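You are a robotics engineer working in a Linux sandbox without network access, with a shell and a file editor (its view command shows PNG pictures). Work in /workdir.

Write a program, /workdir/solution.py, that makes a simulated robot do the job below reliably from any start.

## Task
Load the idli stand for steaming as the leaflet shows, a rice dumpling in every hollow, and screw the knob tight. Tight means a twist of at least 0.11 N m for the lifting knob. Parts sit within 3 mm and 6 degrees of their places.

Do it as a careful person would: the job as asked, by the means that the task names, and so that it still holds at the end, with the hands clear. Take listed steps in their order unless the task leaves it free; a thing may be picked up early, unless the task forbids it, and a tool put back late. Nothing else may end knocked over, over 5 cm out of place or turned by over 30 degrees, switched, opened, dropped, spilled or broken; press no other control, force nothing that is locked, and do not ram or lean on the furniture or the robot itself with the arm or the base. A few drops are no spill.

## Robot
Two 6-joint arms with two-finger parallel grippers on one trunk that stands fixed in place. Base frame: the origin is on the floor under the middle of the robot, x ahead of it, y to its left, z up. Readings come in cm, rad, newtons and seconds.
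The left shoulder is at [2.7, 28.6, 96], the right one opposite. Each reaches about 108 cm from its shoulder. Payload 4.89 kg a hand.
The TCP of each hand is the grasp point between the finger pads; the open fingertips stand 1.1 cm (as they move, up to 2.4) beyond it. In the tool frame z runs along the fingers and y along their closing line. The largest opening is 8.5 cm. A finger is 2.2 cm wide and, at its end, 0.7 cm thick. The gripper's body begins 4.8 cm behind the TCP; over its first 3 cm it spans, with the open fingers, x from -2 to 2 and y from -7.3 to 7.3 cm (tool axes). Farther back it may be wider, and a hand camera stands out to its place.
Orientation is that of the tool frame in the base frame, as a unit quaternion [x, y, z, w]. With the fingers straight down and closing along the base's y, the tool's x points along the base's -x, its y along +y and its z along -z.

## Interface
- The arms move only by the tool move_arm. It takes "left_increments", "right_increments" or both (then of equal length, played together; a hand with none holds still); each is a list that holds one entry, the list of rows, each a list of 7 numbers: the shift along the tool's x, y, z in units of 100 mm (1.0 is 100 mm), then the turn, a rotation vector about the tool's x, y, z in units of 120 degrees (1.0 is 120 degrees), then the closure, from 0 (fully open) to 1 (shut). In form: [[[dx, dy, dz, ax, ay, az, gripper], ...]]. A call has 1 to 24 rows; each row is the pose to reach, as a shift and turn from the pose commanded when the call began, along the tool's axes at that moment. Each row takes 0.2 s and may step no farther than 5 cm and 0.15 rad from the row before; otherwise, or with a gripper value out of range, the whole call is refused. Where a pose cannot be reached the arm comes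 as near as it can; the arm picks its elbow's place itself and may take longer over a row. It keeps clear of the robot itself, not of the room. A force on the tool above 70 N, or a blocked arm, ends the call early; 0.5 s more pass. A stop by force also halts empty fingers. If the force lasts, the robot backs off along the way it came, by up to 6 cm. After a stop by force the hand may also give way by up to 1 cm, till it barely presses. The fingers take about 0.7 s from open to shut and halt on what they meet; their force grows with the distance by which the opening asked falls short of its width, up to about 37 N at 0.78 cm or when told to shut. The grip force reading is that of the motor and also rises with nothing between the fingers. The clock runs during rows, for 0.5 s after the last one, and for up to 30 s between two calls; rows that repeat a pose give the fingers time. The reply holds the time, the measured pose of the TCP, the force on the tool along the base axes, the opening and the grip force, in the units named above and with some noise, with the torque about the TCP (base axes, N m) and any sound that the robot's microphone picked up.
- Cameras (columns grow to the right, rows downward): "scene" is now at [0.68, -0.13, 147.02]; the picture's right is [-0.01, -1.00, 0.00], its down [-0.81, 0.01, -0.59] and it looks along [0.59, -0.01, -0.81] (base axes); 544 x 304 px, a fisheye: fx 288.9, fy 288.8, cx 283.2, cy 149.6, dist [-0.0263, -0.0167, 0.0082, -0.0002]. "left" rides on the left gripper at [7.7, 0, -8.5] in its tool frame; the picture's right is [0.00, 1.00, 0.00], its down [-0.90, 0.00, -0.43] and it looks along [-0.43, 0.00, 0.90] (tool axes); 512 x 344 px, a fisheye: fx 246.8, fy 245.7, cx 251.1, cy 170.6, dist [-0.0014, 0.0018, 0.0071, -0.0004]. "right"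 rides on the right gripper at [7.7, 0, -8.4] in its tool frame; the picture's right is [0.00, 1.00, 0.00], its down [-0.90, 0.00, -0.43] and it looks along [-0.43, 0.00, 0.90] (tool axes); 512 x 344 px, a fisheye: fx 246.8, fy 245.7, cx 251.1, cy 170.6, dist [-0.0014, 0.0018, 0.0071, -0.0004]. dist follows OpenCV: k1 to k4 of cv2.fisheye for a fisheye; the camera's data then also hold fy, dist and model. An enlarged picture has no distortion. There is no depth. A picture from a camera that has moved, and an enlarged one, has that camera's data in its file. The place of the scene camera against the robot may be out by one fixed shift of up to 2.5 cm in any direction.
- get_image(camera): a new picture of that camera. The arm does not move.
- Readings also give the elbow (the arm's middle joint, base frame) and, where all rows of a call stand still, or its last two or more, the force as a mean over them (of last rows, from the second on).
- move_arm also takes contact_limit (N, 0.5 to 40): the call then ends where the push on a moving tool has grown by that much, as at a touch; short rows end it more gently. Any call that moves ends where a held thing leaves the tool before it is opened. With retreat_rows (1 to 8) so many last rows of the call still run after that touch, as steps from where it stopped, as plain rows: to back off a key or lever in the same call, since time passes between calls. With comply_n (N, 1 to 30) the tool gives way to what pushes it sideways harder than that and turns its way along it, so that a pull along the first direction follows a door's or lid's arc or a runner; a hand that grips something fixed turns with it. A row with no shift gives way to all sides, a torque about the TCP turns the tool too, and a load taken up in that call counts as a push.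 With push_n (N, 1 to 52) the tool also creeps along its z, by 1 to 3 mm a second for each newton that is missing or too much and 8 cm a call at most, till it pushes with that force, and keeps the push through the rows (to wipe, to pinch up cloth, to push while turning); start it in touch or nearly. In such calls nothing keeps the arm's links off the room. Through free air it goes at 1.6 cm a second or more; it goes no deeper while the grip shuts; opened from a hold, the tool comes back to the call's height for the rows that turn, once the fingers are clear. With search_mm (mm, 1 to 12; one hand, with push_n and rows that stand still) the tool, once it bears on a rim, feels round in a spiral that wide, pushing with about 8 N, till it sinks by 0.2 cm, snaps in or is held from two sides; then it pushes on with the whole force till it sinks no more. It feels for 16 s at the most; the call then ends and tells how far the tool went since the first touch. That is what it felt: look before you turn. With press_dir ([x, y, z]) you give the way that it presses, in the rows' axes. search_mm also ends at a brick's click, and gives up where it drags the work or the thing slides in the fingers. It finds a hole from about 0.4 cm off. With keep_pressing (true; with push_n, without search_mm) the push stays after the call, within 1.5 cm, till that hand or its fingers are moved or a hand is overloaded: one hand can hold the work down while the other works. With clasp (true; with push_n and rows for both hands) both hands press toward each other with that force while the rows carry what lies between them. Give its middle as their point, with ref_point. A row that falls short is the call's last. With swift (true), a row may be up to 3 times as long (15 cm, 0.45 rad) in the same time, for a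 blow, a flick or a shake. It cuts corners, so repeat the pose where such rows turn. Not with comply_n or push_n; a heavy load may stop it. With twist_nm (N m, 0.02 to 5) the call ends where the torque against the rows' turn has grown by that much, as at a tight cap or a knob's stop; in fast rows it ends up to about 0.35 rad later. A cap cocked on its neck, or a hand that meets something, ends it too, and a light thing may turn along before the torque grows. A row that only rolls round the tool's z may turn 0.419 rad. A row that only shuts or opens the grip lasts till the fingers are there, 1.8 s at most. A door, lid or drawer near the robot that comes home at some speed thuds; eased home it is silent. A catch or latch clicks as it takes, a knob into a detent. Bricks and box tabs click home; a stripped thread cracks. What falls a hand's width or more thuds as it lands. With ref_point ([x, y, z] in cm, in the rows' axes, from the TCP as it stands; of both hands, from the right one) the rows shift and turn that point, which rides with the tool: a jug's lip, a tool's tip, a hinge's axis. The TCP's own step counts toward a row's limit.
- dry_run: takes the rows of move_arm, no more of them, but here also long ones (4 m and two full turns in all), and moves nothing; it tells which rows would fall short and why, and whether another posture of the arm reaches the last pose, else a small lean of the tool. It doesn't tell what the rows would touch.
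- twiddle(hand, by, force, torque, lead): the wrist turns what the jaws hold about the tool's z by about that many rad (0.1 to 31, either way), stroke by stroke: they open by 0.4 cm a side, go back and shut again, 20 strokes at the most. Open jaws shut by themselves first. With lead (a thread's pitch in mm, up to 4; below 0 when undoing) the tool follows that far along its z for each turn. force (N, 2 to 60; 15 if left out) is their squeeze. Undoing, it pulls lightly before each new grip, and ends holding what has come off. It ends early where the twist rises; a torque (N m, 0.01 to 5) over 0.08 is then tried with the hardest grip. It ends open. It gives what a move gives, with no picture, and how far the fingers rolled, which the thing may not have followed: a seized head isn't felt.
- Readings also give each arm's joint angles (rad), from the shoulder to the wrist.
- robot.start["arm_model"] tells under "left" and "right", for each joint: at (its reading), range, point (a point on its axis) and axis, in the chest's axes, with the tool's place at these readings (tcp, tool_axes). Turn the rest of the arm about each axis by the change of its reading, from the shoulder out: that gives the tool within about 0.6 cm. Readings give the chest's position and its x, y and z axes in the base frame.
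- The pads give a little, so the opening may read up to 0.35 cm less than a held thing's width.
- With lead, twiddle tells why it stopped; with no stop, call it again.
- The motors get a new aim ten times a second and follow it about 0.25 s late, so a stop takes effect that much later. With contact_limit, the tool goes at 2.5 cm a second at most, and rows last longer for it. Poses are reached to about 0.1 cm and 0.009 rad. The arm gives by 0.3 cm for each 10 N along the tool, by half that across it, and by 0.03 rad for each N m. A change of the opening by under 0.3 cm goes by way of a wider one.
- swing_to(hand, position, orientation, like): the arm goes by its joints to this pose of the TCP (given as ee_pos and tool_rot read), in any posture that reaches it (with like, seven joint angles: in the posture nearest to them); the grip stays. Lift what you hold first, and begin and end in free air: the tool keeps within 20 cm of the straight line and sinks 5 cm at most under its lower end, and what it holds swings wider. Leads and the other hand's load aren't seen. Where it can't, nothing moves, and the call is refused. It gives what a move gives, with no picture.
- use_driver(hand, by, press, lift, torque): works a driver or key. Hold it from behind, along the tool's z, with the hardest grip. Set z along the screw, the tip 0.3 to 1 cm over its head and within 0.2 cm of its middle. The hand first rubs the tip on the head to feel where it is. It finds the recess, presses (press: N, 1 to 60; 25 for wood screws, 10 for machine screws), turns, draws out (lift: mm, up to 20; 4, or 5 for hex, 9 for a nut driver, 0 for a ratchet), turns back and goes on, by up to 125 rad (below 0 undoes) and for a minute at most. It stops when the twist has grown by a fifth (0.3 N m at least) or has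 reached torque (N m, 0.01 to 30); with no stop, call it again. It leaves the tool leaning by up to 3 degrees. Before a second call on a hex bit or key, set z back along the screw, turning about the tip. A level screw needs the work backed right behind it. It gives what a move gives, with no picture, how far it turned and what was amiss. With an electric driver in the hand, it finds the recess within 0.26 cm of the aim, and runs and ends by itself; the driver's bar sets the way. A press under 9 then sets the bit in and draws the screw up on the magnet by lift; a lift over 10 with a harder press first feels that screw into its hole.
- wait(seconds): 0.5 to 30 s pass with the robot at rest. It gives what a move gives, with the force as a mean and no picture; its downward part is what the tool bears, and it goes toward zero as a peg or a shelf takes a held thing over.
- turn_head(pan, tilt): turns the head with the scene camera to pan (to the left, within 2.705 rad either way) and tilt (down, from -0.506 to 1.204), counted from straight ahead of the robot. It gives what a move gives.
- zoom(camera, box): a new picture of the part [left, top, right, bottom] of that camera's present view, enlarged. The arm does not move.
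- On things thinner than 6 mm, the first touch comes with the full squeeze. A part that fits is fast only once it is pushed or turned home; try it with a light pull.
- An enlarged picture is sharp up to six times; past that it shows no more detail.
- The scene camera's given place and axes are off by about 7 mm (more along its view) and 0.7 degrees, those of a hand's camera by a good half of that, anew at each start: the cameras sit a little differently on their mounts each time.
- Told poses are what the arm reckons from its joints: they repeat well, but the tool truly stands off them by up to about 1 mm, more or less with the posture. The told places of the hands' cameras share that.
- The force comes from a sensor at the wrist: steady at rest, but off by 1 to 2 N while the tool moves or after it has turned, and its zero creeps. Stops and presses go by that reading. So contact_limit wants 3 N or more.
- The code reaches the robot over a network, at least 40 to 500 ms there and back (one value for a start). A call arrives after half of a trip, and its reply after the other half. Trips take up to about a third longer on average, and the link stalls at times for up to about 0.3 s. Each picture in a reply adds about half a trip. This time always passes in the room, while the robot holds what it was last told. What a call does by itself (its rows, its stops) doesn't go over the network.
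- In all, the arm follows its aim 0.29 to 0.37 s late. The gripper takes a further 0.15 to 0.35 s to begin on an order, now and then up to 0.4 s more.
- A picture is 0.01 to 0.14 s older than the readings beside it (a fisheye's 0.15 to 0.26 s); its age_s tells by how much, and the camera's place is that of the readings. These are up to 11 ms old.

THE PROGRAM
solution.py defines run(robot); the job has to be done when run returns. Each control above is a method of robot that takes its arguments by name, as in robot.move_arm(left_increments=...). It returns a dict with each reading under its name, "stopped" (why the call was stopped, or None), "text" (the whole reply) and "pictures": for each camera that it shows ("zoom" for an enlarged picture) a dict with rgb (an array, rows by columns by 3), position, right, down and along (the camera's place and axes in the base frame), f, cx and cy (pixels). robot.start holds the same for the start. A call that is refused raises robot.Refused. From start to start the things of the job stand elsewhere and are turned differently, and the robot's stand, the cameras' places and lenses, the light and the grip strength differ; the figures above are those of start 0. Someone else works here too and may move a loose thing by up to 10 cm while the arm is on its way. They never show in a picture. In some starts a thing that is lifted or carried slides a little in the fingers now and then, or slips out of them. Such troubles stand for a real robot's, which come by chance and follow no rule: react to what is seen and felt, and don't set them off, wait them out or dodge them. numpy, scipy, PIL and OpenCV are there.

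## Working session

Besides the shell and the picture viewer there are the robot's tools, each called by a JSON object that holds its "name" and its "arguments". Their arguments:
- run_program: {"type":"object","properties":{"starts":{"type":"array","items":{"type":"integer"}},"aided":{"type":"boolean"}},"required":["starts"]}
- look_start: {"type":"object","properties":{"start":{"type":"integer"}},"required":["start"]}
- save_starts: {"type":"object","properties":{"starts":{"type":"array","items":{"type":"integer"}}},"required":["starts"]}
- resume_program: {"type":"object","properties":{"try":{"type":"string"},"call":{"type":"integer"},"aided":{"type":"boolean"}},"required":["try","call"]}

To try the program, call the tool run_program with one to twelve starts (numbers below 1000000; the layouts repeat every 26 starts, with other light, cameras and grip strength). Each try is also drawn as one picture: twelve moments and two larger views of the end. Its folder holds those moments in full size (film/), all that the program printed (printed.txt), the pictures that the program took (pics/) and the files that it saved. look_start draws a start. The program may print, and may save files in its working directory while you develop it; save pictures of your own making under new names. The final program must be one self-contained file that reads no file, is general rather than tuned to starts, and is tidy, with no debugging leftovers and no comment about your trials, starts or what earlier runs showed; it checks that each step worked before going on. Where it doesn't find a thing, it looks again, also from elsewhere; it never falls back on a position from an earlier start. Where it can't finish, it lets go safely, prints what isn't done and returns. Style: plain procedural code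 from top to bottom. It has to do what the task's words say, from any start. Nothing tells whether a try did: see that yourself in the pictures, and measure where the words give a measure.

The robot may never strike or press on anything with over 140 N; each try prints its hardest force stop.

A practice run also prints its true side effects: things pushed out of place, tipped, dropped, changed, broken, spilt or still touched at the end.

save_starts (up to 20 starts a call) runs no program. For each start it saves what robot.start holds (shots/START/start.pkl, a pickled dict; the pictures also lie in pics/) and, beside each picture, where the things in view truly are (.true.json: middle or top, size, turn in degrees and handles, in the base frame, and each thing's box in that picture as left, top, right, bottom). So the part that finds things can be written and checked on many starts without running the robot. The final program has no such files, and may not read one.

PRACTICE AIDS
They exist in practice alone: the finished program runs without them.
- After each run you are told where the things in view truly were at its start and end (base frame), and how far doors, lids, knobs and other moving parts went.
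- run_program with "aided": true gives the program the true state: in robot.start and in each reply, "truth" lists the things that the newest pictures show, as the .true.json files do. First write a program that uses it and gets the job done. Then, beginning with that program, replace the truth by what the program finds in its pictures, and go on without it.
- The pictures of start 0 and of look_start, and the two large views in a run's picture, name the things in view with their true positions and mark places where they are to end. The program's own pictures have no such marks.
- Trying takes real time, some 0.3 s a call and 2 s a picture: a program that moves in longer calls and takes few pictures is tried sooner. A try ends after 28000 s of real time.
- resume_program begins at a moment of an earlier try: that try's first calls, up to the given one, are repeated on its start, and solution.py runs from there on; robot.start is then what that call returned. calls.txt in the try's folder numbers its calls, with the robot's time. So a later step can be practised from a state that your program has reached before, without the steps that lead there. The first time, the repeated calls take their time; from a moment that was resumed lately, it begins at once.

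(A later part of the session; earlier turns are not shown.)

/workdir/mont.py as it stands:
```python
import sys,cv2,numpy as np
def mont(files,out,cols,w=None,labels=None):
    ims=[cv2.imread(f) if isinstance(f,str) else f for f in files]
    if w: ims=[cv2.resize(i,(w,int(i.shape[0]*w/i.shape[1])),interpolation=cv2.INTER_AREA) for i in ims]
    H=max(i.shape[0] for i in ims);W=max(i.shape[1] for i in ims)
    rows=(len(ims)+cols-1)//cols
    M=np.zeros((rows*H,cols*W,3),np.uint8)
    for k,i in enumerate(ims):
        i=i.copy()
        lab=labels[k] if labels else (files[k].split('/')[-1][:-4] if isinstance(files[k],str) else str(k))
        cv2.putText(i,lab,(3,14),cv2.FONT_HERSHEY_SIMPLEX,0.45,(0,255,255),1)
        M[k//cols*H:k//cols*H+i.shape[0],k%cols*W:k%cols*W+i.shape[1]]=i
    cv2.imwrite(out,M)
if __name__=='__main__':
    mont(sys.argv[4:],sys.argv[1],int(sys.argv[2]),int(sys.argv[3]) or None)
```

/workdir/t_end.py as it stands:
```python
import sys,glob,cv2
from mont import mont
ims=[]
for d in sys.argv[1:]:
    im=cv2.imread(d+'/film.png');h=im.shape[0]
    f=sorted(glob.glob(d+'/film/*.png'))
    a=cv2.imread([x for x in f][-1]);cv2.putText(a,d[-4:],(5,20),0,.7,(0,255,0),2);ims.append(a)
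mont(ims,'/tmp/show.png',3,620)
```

View /tmp/show.png

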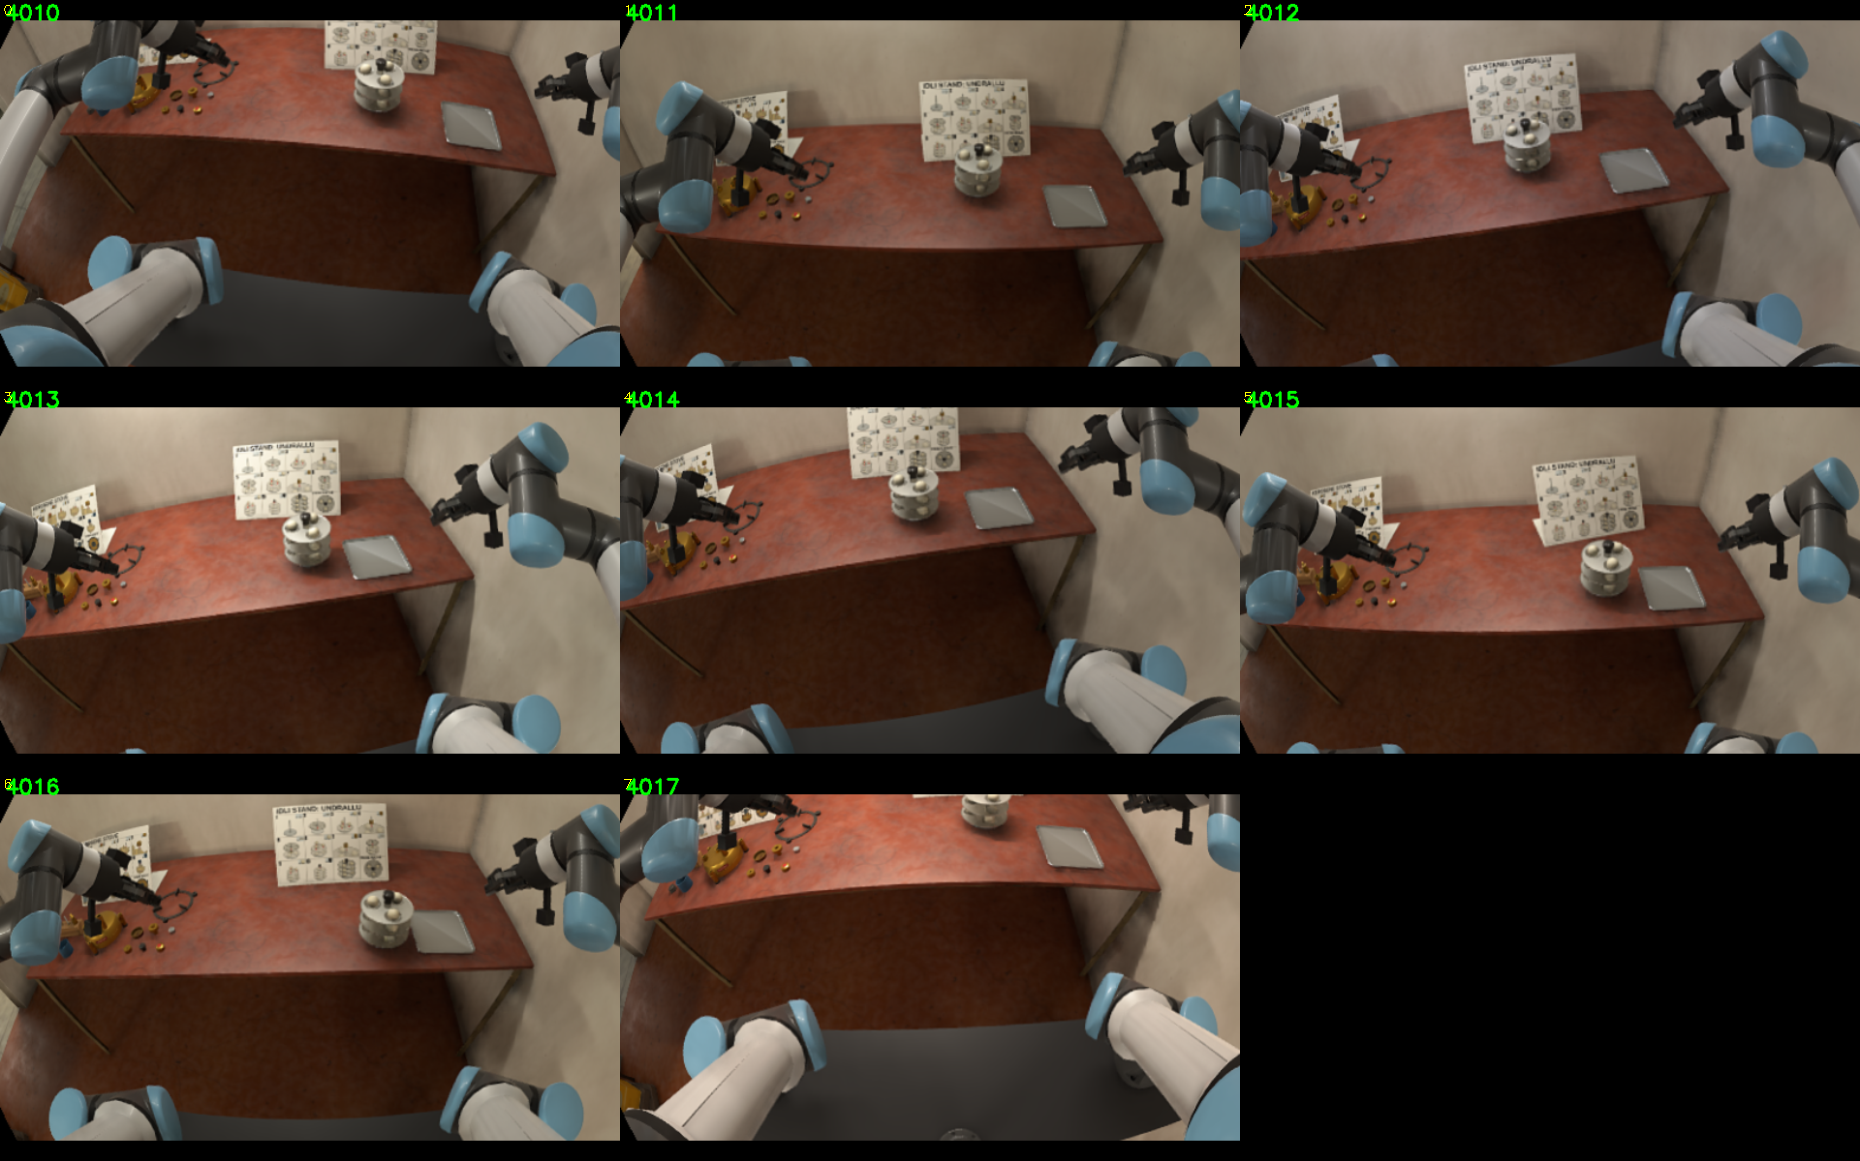

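{"name": "run_program", "arguments": {"starts": [4018,4019,4020,4021,4022,4023,4024,4025]}}

```text
start 4018: the program ran to its end; ended at 924 s after 394 calls; force stops 0; side effects: none; picture: runs/049_start4018/film.png
truly, at the start (base frame, cm): stand foot middle [78.6, -20.1, 81.5], turned -11.0 degrees; idli plate middle [70.3, 1.1, 75.4], turned -91.0 degrees; rice dumpling middle [71.3, -43.2, 76.1], turned -163.0 degrees; rice dumpling middle [68.9, -54.3, 76.1], turned -105.0 degrees; rice dumpling middle [94.5, -31.1, 75.7], turned -143.0 degrees; brass spacer middle [72.6, -31.5, 74.9], turned 112.0 degrees; idli plate middle [91.1, 25.1, 75.4], turned 79.0 degrees; rice dumpling middle [94.8, -44.8, 75.7], turned 86.0 degrees; rice dumpling middle [88.1, -64.0, 75.7], turned 91.0 degrees; rice dumpling middle [65.8, -31.7, 75.7], turned -47.0 degrees; brass spacer middle [104.4, -41.6, 74.9], turned 102.0 degrees; idli plate middle [89.2, -0.9, 75.4], turned 96.0 degrees; rice dumpling middle [90.7, -16.0, 75.7], turned 46.0 degrees; rice dumpling middle [94.9, -53.5, 75.7], turned -134.0 degrees; rice dumpling middle [66.4, -23.8, 75.7], turned -40.0 degrees; lifting knob middle [104.7, -46.8, 75.7], turned -80.0 degrees
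truly, at the end (base frame, cm): stand foot middle [78.6, -20.1, 81.5], turned -11.0 degrees; idli plate middle [78.6, -20.1, 81.7], turned -85.0 degrees; rice dumpling middle [80.6, -15.9, 87.0], turned 6.0 degrees; idli plate middle [78.6, -20.1, 86.4], turned 34.0 degrees; rice dumpling middle [74.2, -20.5, 82.3], turned 108.0 degrees; rice dumpling middle [74.2, -20.3, 87.0], turned 116.0 degrees; rice dumpling middle [74.1, -20.5, 77.6], turned -34.0 degrees; idli plate middle [78.6, -20.1, 77.0], turned 36.0 degrees; rice dumpling middle [80.2, -15.9, 77.6], turned -5.0 degrees; rice dumpling middle [81.1, -23.7, 87.0], turned -116.0 degrees; rice dumpling middle [81.1, -23.6, 77.6], turned 18.0 degrees; lifting knob middle [78.6, -20.1, 89.5], turned -87.0 degrees
Looking again, as the plate slipped out of the fingers.
Looking again, as the fingers did not get hold of the plate.
The stand is loaded, and the knob took a twist of 0.18 N m.

start 4019: the program ran to its end; ended at 852 s after 310 calls; force stops 0; side effects: none; picture: runs/049_start4019/film.png
truly, at the start (base frame, cm): stand foot middle [85.4, -6.4, 81.5], turned -89.0 degrees; idli plate middle [80.2, 11.6, 75.4], turned -87.0 degrees; rice dumpling middle [97.4, -31.5, 75.7], turned -57.0 degrees; rice dumpling middle [91.4, -33.0, 75.7], turned -79.0 degrees; rice dumpling middle [70.3, -9.3, 75.7], turned 155.0 degrees; brass spacer middle [72.0, -2.8, 74.9], turned 48.0 degrees; idli plate middle [75.5, 36.4, 75.4], turned 64.0 degrees; rice dumpling middle [78.3, -21.2, 75.7], turned 159.0 degrees; rice dumpling middle [95.4, -7.5, 75.7], turned -59.0 degrees; rice dumpling middle [85.8, -20.9, 75.7], turned -51.0 degrees; brass spacer middle [69.7, -18.9,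 74.9], turned -137.0 degrees; idli plate middle [99.3, 30.7, 75.4], turned -177.0 degrees; rice dumpling middle [93.1, -53.5, 75.7], turned -161.0 degrees; rice dumpling middle [96.0, -14.7, 75.7], turned -115.0 degrees; rice dumpling middle [105.1, -42.9, 75.7], turned -161.0 degrees; lifting knob middle [97.2, -42.3, 75.7], turned -4.0 degrees
truly, at the end (base frame, cm): stand foot middle [85.4, -6.1, 81.5], turned -93.0 degrees; idli plate middle [85.4, -6.1, 77.0], turned -78.0 degrees; rice dumpling middle [86.7, -2.0, 87.0], turned -26.0 degrees; rice dumpling middle [81.0, -7.0, 82.3], turned -61.0 degrees; rice dumpling middle [86.7, -1.9, 82.3], turned 100.0 degrees; brass spacer middle [85.4, -6.2, 79.3], turned 36.0 degrees; idli plate middle [85.4, -6.1, 86.4], turned 43.0 degrees; rice dumpling middle [88.4, -9.3, 82.3], turned -143.0 degrees; rice dumpling middle [86.6, -1.9, 77.6], turned -115.0 degrees; rice dumpling middle [81.0, -6.9, 77.6], turned -46.0 degrees; brass spacer middle [85.3, -6.1, 84.0], turned -145.0 degrees; idli plate middle [85.4, -6.1, 81.7], turned 162.0 degrees; rice dumpling middle [81.0, -7.3, 87.0], turned -131.0 degrees; rice dumpling middle [88.5, -9.4, 77.6], turned -59.0 degrees; rice dumpling middle [88.4, -9.4, 87.0], turned -158.0 degrees; lifting knob middle [85.4, -6.1, 89.5], turned -15.0 degrees
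Looking again, as the dumpling is not seen in its hollow.
The stand is loaded, and the knob took a twist of 0.18 N m.

start 4020: the program ran to its end; ended at 743 s after 295 calls; force stops 0; side effects: none; picture: runs/049_start4020/film.png
truly, at the start (base frame, cm): stand foot middle [77.0, -6.1, 81.5], turned -5.0 degrees; idli plate middle [69.2, 10.2, 75.4], turned -90.0 degrees; rice dumpling middle [91.9, -37.6, 75.7], turned 35.0 degrees; rice dumpling middle [86.2, -47.2, 75.7], turned 107.0 degrees; rice dumpling middle [71.9, -51.5, 75.7], turned -18.0 degrees; brass spacer middle [90.8, -31.4, 74.9], turned 41.0 degrees; idli plate middle [67.3, 34.0, 75.4], turned 148.0 degrees; rice dumpling middle [90.7, -10.2, 75.7], turned -48.0 degrees; rice dumpling middle [79.1, -17.3, 75.7], turned 40.0 degrees; rice dumpling middle [86.4, -41.4, 75.7], turned -10.0 degrees; brass spacer middle [79.3, -23.5, 74.9], turned -76.0 degrees; idli plate middle [88.4, 21.5, 75.4], turned -96.0 degrees; rice dumpling middle [72.0, -57.6, 75.7], turned 116.0 degrees; rice dumpling middle [72.3, -18.4, 75.7], turned 129.0 degrees; rice dumpling middle [62.7, -17.0, 75.7], turned -146.0 degrees; lifting knob middle [110.5, -30.3, 75.7], turned 125.0 degrees
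truly, at the end (base frame, cm): stand foot middle [77.0, -6.1, 81.5], turned -6.0 degrees; idli plate middle [77.0, -6.1, 77.0], turned -65.0 degrees; rice dumpling middle [77.5, -1.6, 87.0], turned 157.0 degrees; rice dumpling middle [80.6, -8.7, 87.0], turned 27.0 degrees; idli plate middle [77.1, -6.1, 86.4], turned 173.0 degrees; rice dumpling middle [72.9, -7.9, 77.6], turned -46.0 degrees; rice dumpling middle [77.2, -1.8, 77.6], turned -35.0 degrees; rice dumpling middle [72.9, -7.8, 82.3], turned 14.0 degrees; idli plate middle [77.0, -6.2, 81.7], turned -66.0 degrees; rice dumpling middle [73.0, -7.7, 87.0], turned 167.0 degrees; rice dumpling middle [80.4, -8.6, 77.6], turned -165.0 degrees; rice dumpling middle [77.3, -1.8, 82.3], turned 176.0 degrees; lifting knob middle [77.0, -6.1, 89.5], turned 83.0 degrees
The stand is loaded, and the knob took a twist of 0.16 N m.

start 4021: the program ran to its end; ended at 822 s after 324 calls; force stops 0; side effects: none; picture: runs/049_start4021/film.png
truly, at the start (base frame, cm): stand foot middle [91.4, -21.2, 81.5], turned -93.0 degrees; idli plate middle [70.5, 8.7, 75.4], turned 96.0 degrees; rice dumpling middle [98.7, -35.4, 75.7], turned -150.0 degrees; rice dumpling middle [64.8, -56.4, 75.7], turned -102.0 degrees; rice dumpling middle [61.8, -44.9, 75.7], turned -24.0 degrees; brass spacer middle [77.9, -18.3, 74.9], turned -175.0 degrees; idli plate middle [74.1, 32.6, 75.4], turned -80.0 degrees; rice dumpling middle [70.7, -5.2, 75.7], turned -123.0 degrees; rice dumpling middle [71.2, -12.0, 75.7], turned 146.0 degrees; rice dumpling middle [92.0, -58.0, 75.7], turned 119.0 degrees; brass spacer middle [87.7, -11.5, 74.9], turned 76.0 degrees; idli plate middle [89.4, 5.0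, 75.4], turned -177.0 degrees; rice dumpling middle [78.3, -60.4, 75.7], turned 62.0 degrees; rice dumpling middle [71.8, -21.8, 75.7], turned -103.0 degrees; rice dumpling middle [81.0, -11.7, 75.7], turned -11.0 degrees; lifting knob middle [96.2, -46.6, 75.7], turned 134.0 degrees
truly, at the end (base frame, cm): stand foot middle [88.4, -22.1, 81.5], turned -94.0 degrees; idli plate middle [88.4, -22.1, 81.7], turned 46.0 degrees; rice dumpling middle [84.1, -23.3, 77.6], turned -140.0 degrees; rice dumpling middle [84.2, -23.2, 87.0], turned -70.0 degrees; rice dumpling middle [84.1, -23.2, 82.3], turned 2.0 degrees; brass spacer middle [88.4, -22.0, 84.0], turned -180.0 degrees; idli plate middle [88.4, -22.0, 86.4], turned -75.0 degrees; rice dumpling middle [89.6, -17.6, 82.3], turned -179.0 degrees; rice dumpling middle [91.7, -25.1, 82.3], turned 99.0 degrees; rice dumpling middle [91.5, -25.1, 87.0], turned 143.0 degrees; brass spacer middle [88.4, -22.0, 79.3], turned 13.0 degrees; idli plate middle [88.3, -22.0, 77.0], turned 166.0 degrees; rice dumpling middle [89.7, -17.8, 87.0], turned 117.0 degrees; rice dumpling middle [89.4, -17.5, 77.6], turned -145.0 degrees; rice dumpling middle [91.6, -25.0, 77.6], turned 41.0 degrees; lifting knob middle [88.4, -22.1, 89.5], turned 123.0 degrees
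The stand is loaded, and the knob took a twist of 0.18 N m.

start 4022: the program ran to its end; ended at 712 s after 292 calls; force stops 0; side effects: none; picture: runs/049_start4022/film.png
truly, at the start (base frame, cm): stand foot middle [87.4, -14.8, 81.5], turned 105.0 degrees; idli plate middle [75.3, 4.0, 75.4], turned -83.0 degrees; rice dumpling middle [68.1, -56.0, 75.7], turned -21.0 degrees; rice dumpling middle [91.8, -28.1, 75.7], turned 69.0 degrees; rice dumpling middle [61.3, -33.6, 75.7], turned 96.0 degrees; brass spacer middle [76.9, -21.7, 74.9], turned 154.0 degrees; idli plate middle [74.2, 26.3, 75.4], turned 148.0 degrees; rice dumpling middle [93.2, -56.8, 75.7], turned 53.0 degrees; rice dumpling middle [77.1, -40.2, 76.1], turned 17.0 degrees; rice dumpling middle [69.7, -18.7, 75.7], turned -59.0 degrees; brass spacer middle [100.5, -44.2, 74.9], turned -50.0 degrees; idli plate middle [98.3, 24.8, 75.4], turned -9.0 degrees; rice dumpling middle [68.7, -25.1, 75.7], turned 157.0 degrees; rice dumpling middle [94.9, -39.4, 75.7], turned -61.0 degrees; rice dumpling middle [88.5, -35.6, 75.7], turned -113.0 degrees; lifting knob middle [101.7, -51.4, 75.7], turned 140.0 degrees
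truly, at the end (base frame, cm): stand foot middle [87.5, -14.8, 81.5], turned 105.0 degrees; idli plate middle [87.5, -14.8, 77.0], turned -72.0 degrees; rice dumpling middle [83.1, -16.2, 87.0], turned 24.0 degrees; rice dumpling middle [88.6, -10.7, 87.0], turned 134.0 degrees; idli plate middle [87.5, -14.9, 86.4], turned 167.0 degrees; rice dumpling middle [90.7, -18.1, 87.0], turned 75.0 degrees; rice dumpling middle [83.3, -16.4, 82.3], turned 36.0 degrees; rice dumpling middle [90.6, -17.8, 77.6], turned -1.0 degrees; idli plate middle [87.4, -14.9, 81.7], turned -72.0 degrees; rice dumpling middle [83.3, -16.1, 77.6], turned -99.0 degrees; lifting knob middle [87.5, -14.8, 89.5], turned 119.0 degrees
The stand is loaded, and the knob took a twist of 0.17 N m.

start 4023: the program ran to its end; ended at 929 s after 362 calls; force stops 0; side effects: none; picture: runs/049_start4023/film.png
truly, at the start (base frame, cm): stand foot middle [66.6, -8.2, 81.5], turned -68.0 degrees; idli plate middle [71.6, 12.4, 75.4], turned -89.0 degrees; rice dumpling middle [92.9, -37.4, 75.7], turned 6.0 degrees; rice dumpling middle [82.8, -1.7, 75.7], turned -16.0 degrees; rice dumpling middle [78.7, -18.3, 75.7], turned 177.0 degrees; brass spacer middle [103.7, -41.9, 74.9], turned 115.0 degrees; idli plate middle [70.9, 31.6, 75.4], turned -95.0 degrees; rice dumpling middle [82.0, -57.1, 75.7], turned -146.0 degrees; rice dumpling middle [95.1, -47.2, 75.7], turned 121.0 degrees; rice dumpling middle [65.8, -22.5, 75.7], turned 6.0 degrees; brass spacer middle [83.5, -22.5, 74.9], turned -23.0 degrees; idli plate middle [98.3, 28.7, 75.4], turned 109.0 degrees; rice dumpling middle [89.7, -54.4, 75.7], turned 147.0 degrees; rice dumpling middle [98.8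, -19.2, 75.7], turned -170.0 degrees; rice dumpling middle [86.3, -37.6, 75.7], turned 21.0 degrees; lifting knob middle [86.7, -16.1, 75.7], turned 80.0 degrees
truly, at the end (base frame, cm): stand foot middle [68.6, -7.9, 81.5], turned -70.0 degrees; idli plate middle [68.5, -7.9, 77.0], turned -65.0 degrees; rice dumpling middle [64.7, -9.8, 82.3], turned 25.0 degrees; rice dumpling middle [64.4, -9.8, 77.6], turned -20.0 degrees; brass spacer middle [68.6, -7.8, 84.0], turned 130.0 degrees; idli plate middle [68.6, -7.9, 81.7], turned 175.0 degrees; rice dumpling middle [72.3, -10.4, 87.0], turned -99.0 degrees; rice dumpling middle [69.0, -3.3, 87.0], turned 175.0 degrees; idli plate middle [68.5, -7.9, 86.4], turned 54.0 degrees; rice dumpling middle [64.5, -9.5, 87.0], turned -168.0 degrees; lifting knob middle [68.6, -7.9, 89.5], turned 63.0 degrees
Looking again, as the fingers did not get hold of the spacer.
The stand is loaded, and the knob took a twist of 0.17 N m.

start 4024: the program ran to its end; ended at 887 s after 347 calls; force stops 0; side effects: none; picture: runs/049_start4024/film.png
truly, at the start (base frame, cm): stand foot middle [87.8, -3.9, 81.5], turned -179.0 degrees; idli plate middle [71.1, 1.1, 75.4], turned -96.0 degrees; rice dumpling middle [67.0, -20.2, 75.7], turned 62.0 degrees; rice dumpling middle [62.6, -55.7, 75.7], turned 6.0 degrees; rice dumpling middle [90.5, -53.9, 75.7], turned -89.0 degrees; brass spacer middle [97.3, -4.9, 74.9], turned -84.0 degrees; idli plate middle [68.4, 26.9, 75.4], turned 94.0 degrees; rice dumpling middle [90.1, -19.2, 75.7], turned -134.0 degrees; rice dumpling middle [108.3, -46.1, 75.7], turned -109.0 degrees; rice dumpling middle [66.4, -27.9, 75.7], turned 30.0 degrees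; brass spacer middle [89.7, -43.9, 74.9], turned -99.0 degrees; idli plate middle [89.6, 17.9, 75.4], turned -96.0 degrees; rice dumpling middle [76.4, -16.8, 75.7], turned 179.0 degrees; rice dumpling middle [81.7, -55.4, 75.7], turned 93.0 degrees; rice dumpling middle [94.8, -28.1, 75.7], turned 174.0 degrees; lifting knob middle [96.8, -42.3, 75.7], turned -149.0 degrees
truly, at the end (base frame, cm): stand foot middle [86.4, -7.8, 81.5], turned 180.0 degrees; idli plate middle [86.4, -7.8, 77.0], turned -69.0 degrees; rice dumpling middle [82.0, -9.3, 87.0], turned 19.0 degrees; rice dumpling middle [87.3, -3.4, 87.0], turned -37.0 degrees; idli plate middle [86.3, -7.8, 86.4], turned 49.0 degrees; rice dumpling middle [82.0, -9.2, 82.3], turned -94.0 degrees; brass spacer middle [86.4, -7.8, 84.0], turned -70.0 degrees; idli plate middle [86.3, -7.8, 81.7], turned -71.0 degrees; rice dumpling middle [89.5, -10.7, 87.0], turned 163.0 degrees; rice dumpling middle [82.4, -9.6, 77.6], turned -173.0 degrees; lifting knob middle [86.4, -7.8, 89.5], turned -158.0 degrees
Looking again, as the fingers did not get hold of the spacer.
The stand is loaded, and the knob took a twist of 0.19 N m.

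start 4025: the program ran to its end; ended at 706 s after 290 calls; force stops 0; side effects: none; picture: runs/049_start4025/film.png
truly, at the start (base frame, cm): stand foot middle [85.1, -17.8, 81.5], turned -83.0 degrees; idli plate middle [72.6, 1.2, 75.4], turned -123.0 degrees; rice dumpling middle [72.4, -47.9, 76.1], turned -164.0 degrees; rice dumpling middle [70.3, -26.6, 75.7], turned 1.0 degrees; rice dumpling middle [87.2, -32.0, 75.7], turned 7.0 degrees; brass spacer middle [63.9, -20.4, 74.9], turned 75.0 degrees; idli plate middle [69.5, 28.2, 75.4], turned 42.0 degrees; rice dumpling middle [95.0, -31.0, 75.7], turned 134.0 degrees; rice dumpling middle [87.0, -59.5, 75.7], turned -128.0 degrees; rice dumpling middle [94.5, -57.5, 75.7], turned -97.0 degrees; brass spacer middle [91.1, -45.8, 74.9], turned -150.0 degrees; idli plate middle [101.5, 19.8, 75.4], turned -31.0 degrees; rice dumpling middle [95.1, -4.5, 75.7], turned -114.0 degrees; rice dumpling middle [73.3, -17.5, 75.7], turned -89.0 degrees; rice dumpling middle [73.3, -38.0, 76.1], turned -65.0 degrees; lifting knob middle [68.0, -59.2, 75.7], turned -161.0 degrees
truly, at the end (base frame, cm): stand foot middle [85.1, -17.9, 81.5], turned -83.0 degrees; idli plate middle [85.1, -17.9, 77.0], turned -69.0 degrees; rice dumpling middle [88.4, -21.0, 87.0], turned -124.0 degrees; brass spacer middle [85.1, -17.9, 79.3], turned 74.0 degrees; idli plate middle [85.1, -17.9, 86.4], turned 50.0 degrees; rice dumpling middle [80.9, -19.4, 77.6], turned 147.0 degrees; rice dumpling middle [81.0, -19.5, 87.0], turned -101.0 degrees; rice dumpling middle [85.9, -13.7, 87.0], turned -38.0 degrees; idli plate middle [85.1, -17.9, 81.7], turned -68.0 degrees; rice dumpling middle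 [88.5, -20.7, 82.3], turned -156.0 degrees; rice dumpling middle [85.9, -13.5, 77.6], turned -137.0 degrees; rice dumpling middle [81.0, -19.7, 82.3], turned -51.0 degrees; lifting knob middle [85.1, -17.9, 89.5], turned -155.0 degrees
The stand is loaded, and the knob took a twist of 0.17 N m.
```

```bash
cd /workdir && sed -n 1130,1543p solution.py
```

```text
def lower(job, pose, limit=6):
    """Let the load down till it bears on something. Gives how far over the pose that was."""
    move(job, job["hand"], [raised(pose, -0.4)], step=1, contact_limit=limit)
    return pose_of(job, job["hand"])[2] - pose[2]


def on_table(thing):
    """Whether a small part rests on the table or the tray, and not on the stand."""
    return thing["base"][2] < TABLE + TRAY_H


def make_room(job, thing):
    """Move the stand away from a part that it overhangs or hides. Tells whether there was need to."""
    needed = crowding(job["stand"], thing["base"]) > 0 and on_table(thing) and job["shifts"] < SHIFTS
    if needed:
        shift_stand(job, stand_spot(job, thing["base"]))
    return needed


def choose(job, kind, target, yaw):
    """The score, the two grips, the hand and the thing for the next part; things near the stand go first."""
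    things = sorted((thing for thing in job["things"] if thing["kind"] == kind),
                    key=lambda thing: (thing["doubt"], gap(thing["base"], job["stand"])))
    plans = []
    for thing in things:
        for hand in ("left", "right") if kind == "plate" else ("right", "left"):
            turn = None if yaw is None else yaw - yaw_of(thing["axes"])
            plans.append((*plan_transfer(job, hand, kind, thing, target, turn), hand, thing))
            if plans[-1][0] > 1.45:
                break
        if max(plan[0] for plan in plans) > 1:
            break
    if not plans:
        raise RuntimeError(f"no {kind} was found")
    return max(plans, key=lambda plan: max(plan[0], 0) / (1 + 8 * plan[-1]["doubt"]))


def fetch(job, kind, target, yaw=None):
    """Pick up a part for a place on the stand. Gives the heading and lean to put it there with."""
    for _ in range(5):
        score, pick, put, hand, thing = choose(job, kind, target, yaw)
        if score <= 0:
            make_room(job, thing)
            raise RuntimeError(f"no hand could get at the {kind}")
        hover(job, hand, kind, raised(pick, HOVER))
        expected = thing["base"]
        if not measure(job, look(job, hand), thing):
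            job["missed"][kind].append(expected)
            raise RuntimeError(f"the {kind} is not where it was seen")
        pick = grip_poses(kind, thing["base"], pick[3], pick[4])
        score = grip_scores(job, hand, kind, pick, HOVER, obstacles(job, thing))[0]
        if gap(expected, thing["base"]) < (0.8 if score > 1.2 else 0.2):
            break
    job["missed"][kind].append(thing["base"])
    take_hold(job, hand, kind, pick[0])
    job["missed"][kind].pop()
    job["things"], job["origin"] = [other for other in job["things"] if other is not thing], thing["base"]
    go(job, hand, [raised(pick[0], 5)])
    if yaw is not None:
        put[3] += np.clip(wrap(yaw - yaw_of(thing["axes"]) - put[3] + pick[0, 3], THIRD), -3 * DEG, 3 * DEG)
    return put[3:]


def set_down(job):
    """Put the load back on the table, at the free spot nearest to where it came from."""
    hand, kind = job["hand"], job["held"]
    take_over(job, hand)
    radius, lean, allowed = PLATE_R if kind == "plate" else KNOB_R, pose_of(job, hand)[4:], 1.2
    spots = on_support(job, around(job["origin"], 45, 1.5))
    spots = spots[(spots[:, 0] > 60 + radius) & (spots[:, 1] < 42 - radius) & (spots[:, 2] == TABLE)]
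    for spot in sorted(spots, key=lambda spot: gap(spot, job["origin"])):
        if allowed > 4 or distances(job, spot, obstacles(job)) < radius + 0.3:
            continue
        poses, scores = rate_grips(job, hand, kind, spot, HOVER, lean, obstacles(job))
        if scores.max() > 0.8:
            pose = poses[0, np.argmax(scores)]
            travel(job, hand, raised(pose, 6))
            if lower(job, pose, 4) < allowed:
                return let_go(job, raised(pose, HOVER))
            go(job, hand, [raised(pose, HOVER)])
            job["things"].append({"kind": "dumpling", "base": spot})
            allowed += 1
    raise RuntimeError(f"the {kind} could not be set down")


def lay_flat(job, thing):
    """Take a plate off what it leans on, and set it down level."""
    score, hand, pick, lean = max((plan_lifting(job, hand, thing) for hand in job["axis"]), key=lambda plan: plan[0])
    if score <= 0:
        raise RuntimeError("a leaning plate is out of reach")
    hover(job, hand, "plate", raised(pick, HOVER))
    take_hold(job, hand, "plate", pick)
    go(job, hand, [raised(pick, 8), np.array([*raised(pick, 8)[:4], lean])])
    set_down(job)


def stand_up(job, thing):
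    """If a spacer or the knob has fallen over or on a plate, put it upright on a free spot. Tells if it was there."""
    for _ in range(6):
        axis = examine(job, thing)
        if axis is not None and axis[2] > 0.9 and on_table(thing):
            return True
        if make_room(job, thing):
            continue
        if axis is None:
            return False
        hemmed = thing["kind"] == "spacer" and distances(job, thing["base"] + [0, 0, 1], obstacles(job, thing)) < 2.8
        plans = [plan_righting(job, hand, thing, axis, pinch) for hand in job["axis"] for pinch in {False, hemmed}]
        score, hand, pick, put = max(plans, key=lambda plan: plan[0])
        if score < -6:
            break
        hover(job, hand, thing["kind"], raised(pick, HOVER))
        take_hold(job, hand, thing["kind"], pick)
        job["origin"] = thing["base"] = on_support(job, put[:3] + 2.3 * axes_of(put)[:, 2])
        go(job, hand, [raised(pick, 6)])
        travel(job, hand, raised(put, 6))
        lower(job, put, 3)
        let_go(job, raised(put, HOVER))
    thing["doubt"] = 2
    return True


def search_stand(job, kind):
    """Seek a lost spacer or knob on the stand's top plate, under the plates' rims and lastly behind the stand."""
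    pics = []
    for hand, aside in LOW_VIEWS:
        take_over(job, hand)
        pics.append(view(job, hand, job["stand"], aside, 32, 45, 26))
    places = find_small(pics, kind, on_support(job, around(seat(job), PLATE_R - 0.5, 0.25)), 1)
    if kind == "spacer":
        ring = around(job["stand"], PLATE_R + 3, 0.25)
        ring = ring[(gap(ring.T, job["stand"]) > FOOT_R + 0.5) & (distances(job, ring, obstacles(job, "stand")) > 1)]
        places += [base for pic in pics for base in find_small([pic], kind, ring, 1)][:1]
    if job["shifts"] < 2:
        places.append(job["stand"] + [PLATE_R, 0, 0])
    for base in places:
        note(job, kind, base, np.eye(3))
        if stand_up(job, job["things"][-1]):
            return
        job["things"].pop()


def find_rod(job, kind, pose):
    """Lower a part on to the rod, feeling for it where it does not go on at once. Tells whether it reached its seat."""
    hand, short = job["hand"], lower(job, pose)
    if kind == "knob":
        highest = short
        for ahead, aside in DABS[1:3] + DABS:
            if short < max(0.28, highest - 0.28) or not holding(job):
                return holding(job)
            spot = pose + [*(ahead * bearing(pose[3]) + aside * bearing(pose[3] + np.pi / 2)), 0, 0]
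            go(job, hand, [raised(pose_of(job, hand), highest + 0.4 - short), raised(spot, highest + 0.4)])
            short = lower(job, spot)
            highest = max(highest, short)
        return False
    for width in (5, 9):
        if short < 0.6 or not holding(job):
            break
        down = tool_axes(job, hand).T @ [0, 0, -1]
        send(job, hand, [[0] * 6] * 3, push_n=6, search_mm=width, press_dir=down.tolist())
        short = lower(job, np.array([*pose_of(job, hand)[:2], *pose[2:]]))
    return short < 1.2 and holding(job)


def thread(job, kind):
    """Put a plate, a spacer or the knob on the rod."""
    yaw = job["yaw"] if job["plates"] else handy_yaw(job)
    grip = fetch(job, kind, seat(job), yaw if kind == "plate" else None)
    hand, rise = job["hand"], rise_over_rod(seat(job))
    travel(job, hand, raised(grip_poses(kind, seat(job), *grip)[0], rise))
    check_stand(job, look(job, hand))
    pose = grip_poses(kind, seat(job), *grip)[0]
    go(job, hand, [raised(pose, rise - 0.6)])
    if not find_rod(job, kind, pose):
        raise RuntimeError(f"the {kind} did not go on the rod")
    let_go(job, np.array([*pose_of(job, hand)[:2], pose[2] + max(rise, 7), *grip]))
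    job["rolled"], pic = 0.0, look(job, hand)
    if not count_if_on_rod(job, pic, kind):
        raise RuntimeError(f"the {kind} is not seen on the rod")
    job["grip"] = grip - [job["yaw"], 0]
    check_stand(job, pic)


def askew(job):
    """The turn that would bring the top plate's hollows over those below, if it is worth making now."""
    if job["plates"] == job["spacers"] or job["knobs"] or job["turns"] >= 6:
        return 0
    if job["plates"] == 1:
        turn, bearable = wrap(handy_yaw(job) - job["yaw"], THIRD), (20, 35, 60, 60)
    else:
        turn, bearable = wrap(job["below"] - job["yaw"], THIRD), (1.5, 5, 2.5, 2)
    return turn if abs(turn) > bearable[len(job["filled"])] * DEG else 0


def turn_plate(job):
    """Turn the top plate on the rod. Its hub has eight flats; gripping two of them squarely does not disturb it."""
    job["turns"] += 1
    turn, rise = np.clip(askew(job), -30 * DEG, 30 * DEG), max(rise_over_rod(top_plate(job)), 7)
    square, lean, plans = job["grip"][0] + job["yaw"], job["grip"][1], []
    for hand in SIDE:
        straight = straight_heading(hand, job["stand"])
        headings = square + 3 * DEG * (np.round((straight - square) / (3 * DEG)) + np.arange(-32, 33))
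        ends = [grip_poses("plate", top_plate(job), headings + part, lean) for part in (0, turn / 2, turn)]
        scores = np.min([grip_scores(job, hand, "plate", poses, rise, obstacles(job, "face")) for poses in ends], 0)
        dislike = 2 * np.abs(wrap(headings - square, 45 * DEG)) + 0.1 * np.abs(headings - straight)
        scores = np.where(scores > 0, scores + 1 - dislike + 0.3 * (hand == job["hand"]), -1)
        plans.append((scores.max(), hand, headings[np.argmax(scores)]))
    score, hand, heading = max(plans)
    if score < 0:
        return
    take_over(job, hand)
    pick, put = grip_poses("plate", top_plate(job), [heading, heading + turn], lean)
    hover(job, hand, "plate", raised(pick, rise))
    take_hold(job, hand, "plate", pick)
    move(job, hand, along_path([pick, raised(put, 0.1)], 1, 0.04))
    let_go(job, raised(put, rise))
    job["yaw"] += turn
    check_stand(job, look(job, hand))
    job["grip"] = put[3:] - [job["yaw"], 0]


def fill_hollow(job):
    """Lay a dumpling in the empty hollow that is farthest away."""
    nests = hollows_of(top_plate(job), turned(job["yaw"]), NEST_H + DROP)
    number = max({0, 1, 2} - job["filled"], key=lambda number: gap(nests[number], shoulder("right")))
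    grip = fetch(job, "dumpling", nests[number])
    hand, rise = job["hand"], rise_over_rod(nests[number])
    travel(job, hand, raised(grip_poses("dumpling", nests[number], *grip)[0], rise))
    nest = hollows_of(*check_stand(job, look(job, hand)), NEST_H + DROP)[number]
    pose = grip_poses("dumpling", nest, *grip)[0]
    go(job, hand, [raised(pose, rise)])
    short = lower(job, raised(pose, 0.4), 4) + 0.4
    if 2 < short < 4 and holding(job):
        job["filled"].add(number)
    if short > 1 or not holding(job):
        raise RuntimeError("the dumpling did not get down to its hollow")
    let_go(job, raised(pose, max(rise, 9)))
    job["filled"].add(number)
    pic = look(job, hand)
    if hollow_scores(pic, *check_stand(job, pic), job["knobs"])[number] < FILLED:
        raise RuntimeError("the dumpling is not seen in its hollow")


def shift_stand(job, spot):
    """Lift the stand by its rod and set it on a spot close by."""
    job["shifts"] += 1
    leans, posts, plans = np.array(LEANS["foot"]) * DEG, obstacles(job, "stand"), []
    above = [0, 0, np.clip(seat(job)[2] - TABLE - 10.4, 0, 3.4)]
    for hand in job["axis"]:
        picks, here = rate_grips(job, hand, "foot", job["stand"] + above, 7, leans, posts)
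        there = rate_grips(job, hand, "foot", spot + above, 7, leans, posts)[1]
        best = np.unravel_index(np.argmax(np.minimum(here, there)), here.shape)
        plans.append((np.minimum(here, there)[best], hand, tuple(picks[best][3:])))
    score, hand, grip = max(plans)
    if score <= 0:
        raise RuntimeError("the stand is out of reach")
    hover(job, hand, "foot", raised(grip_poses("foot", job["stand"] + above, *grip)[0], 7))
    check_stand(job, look(job, hand))
    pick, put = [grip_poses("foot", base + above, *grip)[0] for base in (job["stand"], spot)]
    swept = job["stand"] + np.linspace(0, 1, 20)[:, None] * (spot - job["stand"])
    lift = 1.0 if distances(job, swept, posts).min() > (PLATE_R if job["plates"] else FOOT_R) + 0.3 else 4.5
    take_hold(job, hand, "foot", pick)
    move(job, hand, [raised(pick, lift), raised(put, lift)], step=0.6)
    if holding(job):
        lower(job, np.array([*pose_of(job, hand)[:2], *put[2:]]))
    stand_is_at(job, job["stand"] + (pose_of(job, hand) - pick)[:3])
    let_go(job, raised(pose_of(job, hand), 7))
    inspect_stand(job, hand)


def twist_after(job, hand, turn):
    """Turn the upright hand a little clockwise and read the twist on it."""
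    send(job, hand, [[0, 0, 0, 0, 0, turn / THIRD]] * (3 if turn else 1))
    return job["now"][hand + "_ft_torque"][2]


def screw_knob(job):
    """Run the knob down its thread, then turn it on in small steps till the mean of the twists read is enough."""
    sunk = [0, 0, 0.1 - min(job["rolled"] * PITCH_MM / (20 * np.pi), THREAD_H)]
    posts = obstacles(job, "knob")
    plans = [(hand, *rate_grips(job, hand, "knob", seat(job) + sunk, 4.5, np.zeros(1), posts)) for hand in SIDE]
    hand, poses, scores = max(plans, key=lambda plan: plan[2].max())
    grip = poses[0, np.argmax(scores), 3:]
    job["hand"] = hand
    hover(job, hand, "knob", raised(grip_poses("knob", seat(job) + sunk, *grip)[0], 4.5))
    check_stand(job, look(job, hand))
    if move(job, hand, grip_poses("knob", seat(job) + sunk, *grip), step=1, contact_limit=5):
        raise RuntimeError("the fingers did not get round the knob")
    for _ in range(6):
        job["now"] = job["robot"].twiddle(hand=hand, by=14, force=15, torque=0.07, lead=PITCH_MM)
        job["rolled"] += job["now"].get("fingers rolled", 0)
        seated = "twist" in (job["now"]["stopped"] or "") and job["rolled"] > 25
        if seated:
            break
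    set_fingers(job, hand, opening_for("knob"))
    if not seated:
        raise RuntimeError("the knob did not run down its thread")
    go(job, hand, [np.array([*pose_of(job, hand)[:3], grip[0] + 0.4, 0])])
    zero = np.mean([twist_after(job, hand, 0) for _ in range(4)])
    job["held"], twists = "knob", [0.0] * 4
    set_fingers(job, hand, GRIP["knob"][2] - 1.5)
    send(job, hand, [[0, 0, BEAR_DOWN / 10, 0, 0, 0]])
    while len(twists) < 26 and holding(job) and np.mean(twists[-4:]) < TWIST_AIM:
        twists.append(twist_after(job, hand, 0.04) - zero)
    job["twist"] = np.convolve(twists, np.full(4, 0.25)).max()
    let_go(job, raised(pose_of(job, hand), 5))
    if job["twist"] < TWIST_LEAST:
        raise RuntimeError("the knob did not come tight")


# ---------------------------------------------------------------- the job

def free_hand(job):
    """Open a hand that has lost its load, and draw it up clear of the rod."""
    hand = job["hand"]
    if job["held"] and not holding(job):
        set_fingers(job, hand, opening_for(job["held"]))
        job["held"] = None
    pose = pose_of(job, hand)
    if pose[2] < TABLE + ROD_H + 7:
        move(job, hand, [raised(pose, TABLE + ROD_H + 7 - pose[2])])


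def get_bearings(job):
    """Find the stand and everything loose, at the start and after any setback."""
    free_hand(job)
    if job["axis"]:
        inspect_stand(job, OTHER[job["hand"]] if job["held"] else "right")
    else:
        find_stand(job, close_pictures(job) if job["table"] else first_look(job))
        calibrate(job, "right")
    if job["held"]:
        set_down(job)
    kind = next_part(job)
    for _ in range(3 if kind else 0):
        take_stock(job, close_pictures(job))
        leaning = [thing for thing in job["things"] if thing["kind"] == "plate" and thing["base"][2] > TABLE + 0.01]
        if not leaning:
            break
        lay_flat(job, max(leaning, key=lambda thing: thing["base"][2]))
    if kind in RESTS:
        loose = COUNT[kind] - used(job, kind)
        for thing in job["things"]:
            if thing["kind"] == kind and loose:
                loose -= stand_up(job, thing)
        if loose:
            search_stand(job, kind)


def next_step(job):
    spot, kind = stand_spot(job), next_part(job)
    if kind and gap(spot, job["stand"]) > 0 and job["shifts"] < SHIFTS:
        shift_stand(job, spot)
    elif "left" not in job["axis"]:
        calibrate(job, "left")
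    elif askew(job):
        turn_plate(job)
    elif kind == "dumpling":
        fill_hollow(job)
    elif kind:
        thread(job, kind)
    else:
        screw_knob(job)


def load_stand(job):
    """Work step by step; after a setback look at everything anew. Gives the last setback if too many come in a row."""
    setbacks, sure, most = 0, False, 0
    while job["twist"] < TWIST_LEAST:
        try:
            if not sure:
                get_bearings(job)
            sure = True
            next_step(job)
        except (RuntimeError, job["robot"].Refused) as trouble:
            setbacks, sure = setbacks + 1, False
            if setbacks == PATIENCE:
                return trouble
            print(f"Looking again, as {trouble}.")
        done = sum(used(job, kind) for kind in COUNT)
        if done > most:
            setbacks, most = 0, done
    return None


def run(robot):
    job = {
        # The robot: its last readings, what it holds and where that came from.
        "robot": robot, "now": robot.start, "closure": {"left": 0, "right": 0},
        "hand": "left", "held": None, "origin": None,
        # For each hand's camera: how it sits, the table's colour and the stand's axis as it sees them.
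        "mount": {hand: np.zeros(6) for hand in SIDE}, "table": {}, "axis": {},
        # The room. Until they are seen, the wall counts as near and the stand as far out of the way.
        "wall": -68.0, "stand": np.array([200, 0, TABLE]), "leaflet": None, "tray": None,
        "things": [], "missed": {kind: [] for kind in COUNT},
        # The work so far: the parts on the stand, the turn of its top plate and of those below, the knob.
        "shifts": 0, "plates": 0, "spacers": 0, "knobs": 0, "filled": set(),
        "yaw": 0.0, "below": 0.0, "turns": 0, "grip": np.array([0, 36 * DEG]), "rolled": 0.0, "twist": 0.0}
    trouble = load_stand(job)
    if trouble:
        tally = ", ".join(f"{used(job, kind)} of {COUNT[kind]} {kind}s" for kind in COUNT)
        print(f"Not done, as {trouble}. The knob is not tight, and the stand holds {tally}.")
    else:
        print(f"The stand is loaded, and the knob took a twist of {job['twist']:.2f} N m.")
    try:
        if holding(job):
            above = pose_of(job, job["hand"])
            lower(job, raised(above, TABLE + 2 - above[2]), 4)
            let_go(job, above)
        free_hand(job)
        for hand in SIDE:
            travel(job, hand, REST[hand])
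    except (RuntimeError, robot.Refused) as trouble:
        print(f"The hands are not back at rest, as {trouble}.")
```

```bash
cd /workdir; python3 t_end.py runs/049_start*; cat runs/049_start4024/printed.txt | head; ls runs/049_start4024 runs/049_start4024/pics | head -20; tail -3 runs/049_start4024/calls.txt; cat /tmp/rep.py | head -40; cat t_truth.py | head -40
```

```text
Looking again, as the fingers did not get hold of the spacer.
The stand is loaded, and the knob took a twist of 0.19 N m.
runs/049_start4024:
calls.txt
film
film.png
pics
printed.txt
solution.py

runs/049_start4024/pics:
000_left.json
000_left.png
000_right.json
000_right.png
000_scene.json
000_scene.png
004_zoom.json
004_zoom.png
005_zoom.json
005_zoom.png
006_zoom.json
345 880.4 s move_arm
346 882.1 s move_arm
347 886.6 s move_arm
import glob,os
os.chdir('/workdir')
def rep(a,b):
    f=[f for f in sorted(glob.glob('src/*.py')) if a in open(f).read()]
    assert len(f)==1,(a,f)
    s=open(f[0]).read();assert s.count(a)==1,a
    open(f[0],'w').write(s.replace(a,b))
import json,glob,collections,pickle
import numpy as np
for s in range(26):
    th={}
    for c in ['scene','left','right']:
        for t in json.load(open(f'shots/{s}/pics/000_{c}.true.json'))['things']:
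            th[(t['name'],tuple(t['centre']))]=t
    st=pickle.load(open(f'shots/{s}/start.pkl','rb'))
    print('==',s,dict(collections.Counter(k[0] for k in th)), st['head pan, tilt'], st['left_ee_pos'], st['right_ee_pos'])
    for n in sorted(set(k[0] for k in th)):
        L=[t for k,t in th.items() if k[0]==n]
        print('   ',n,set(tuple(t['size']) for t in L),[ (t['centre'][0],t['centre'][1],t['foot_top_z'][0])+((t['yaw'],) if 'dump' not in n else ()) for t in L])
```

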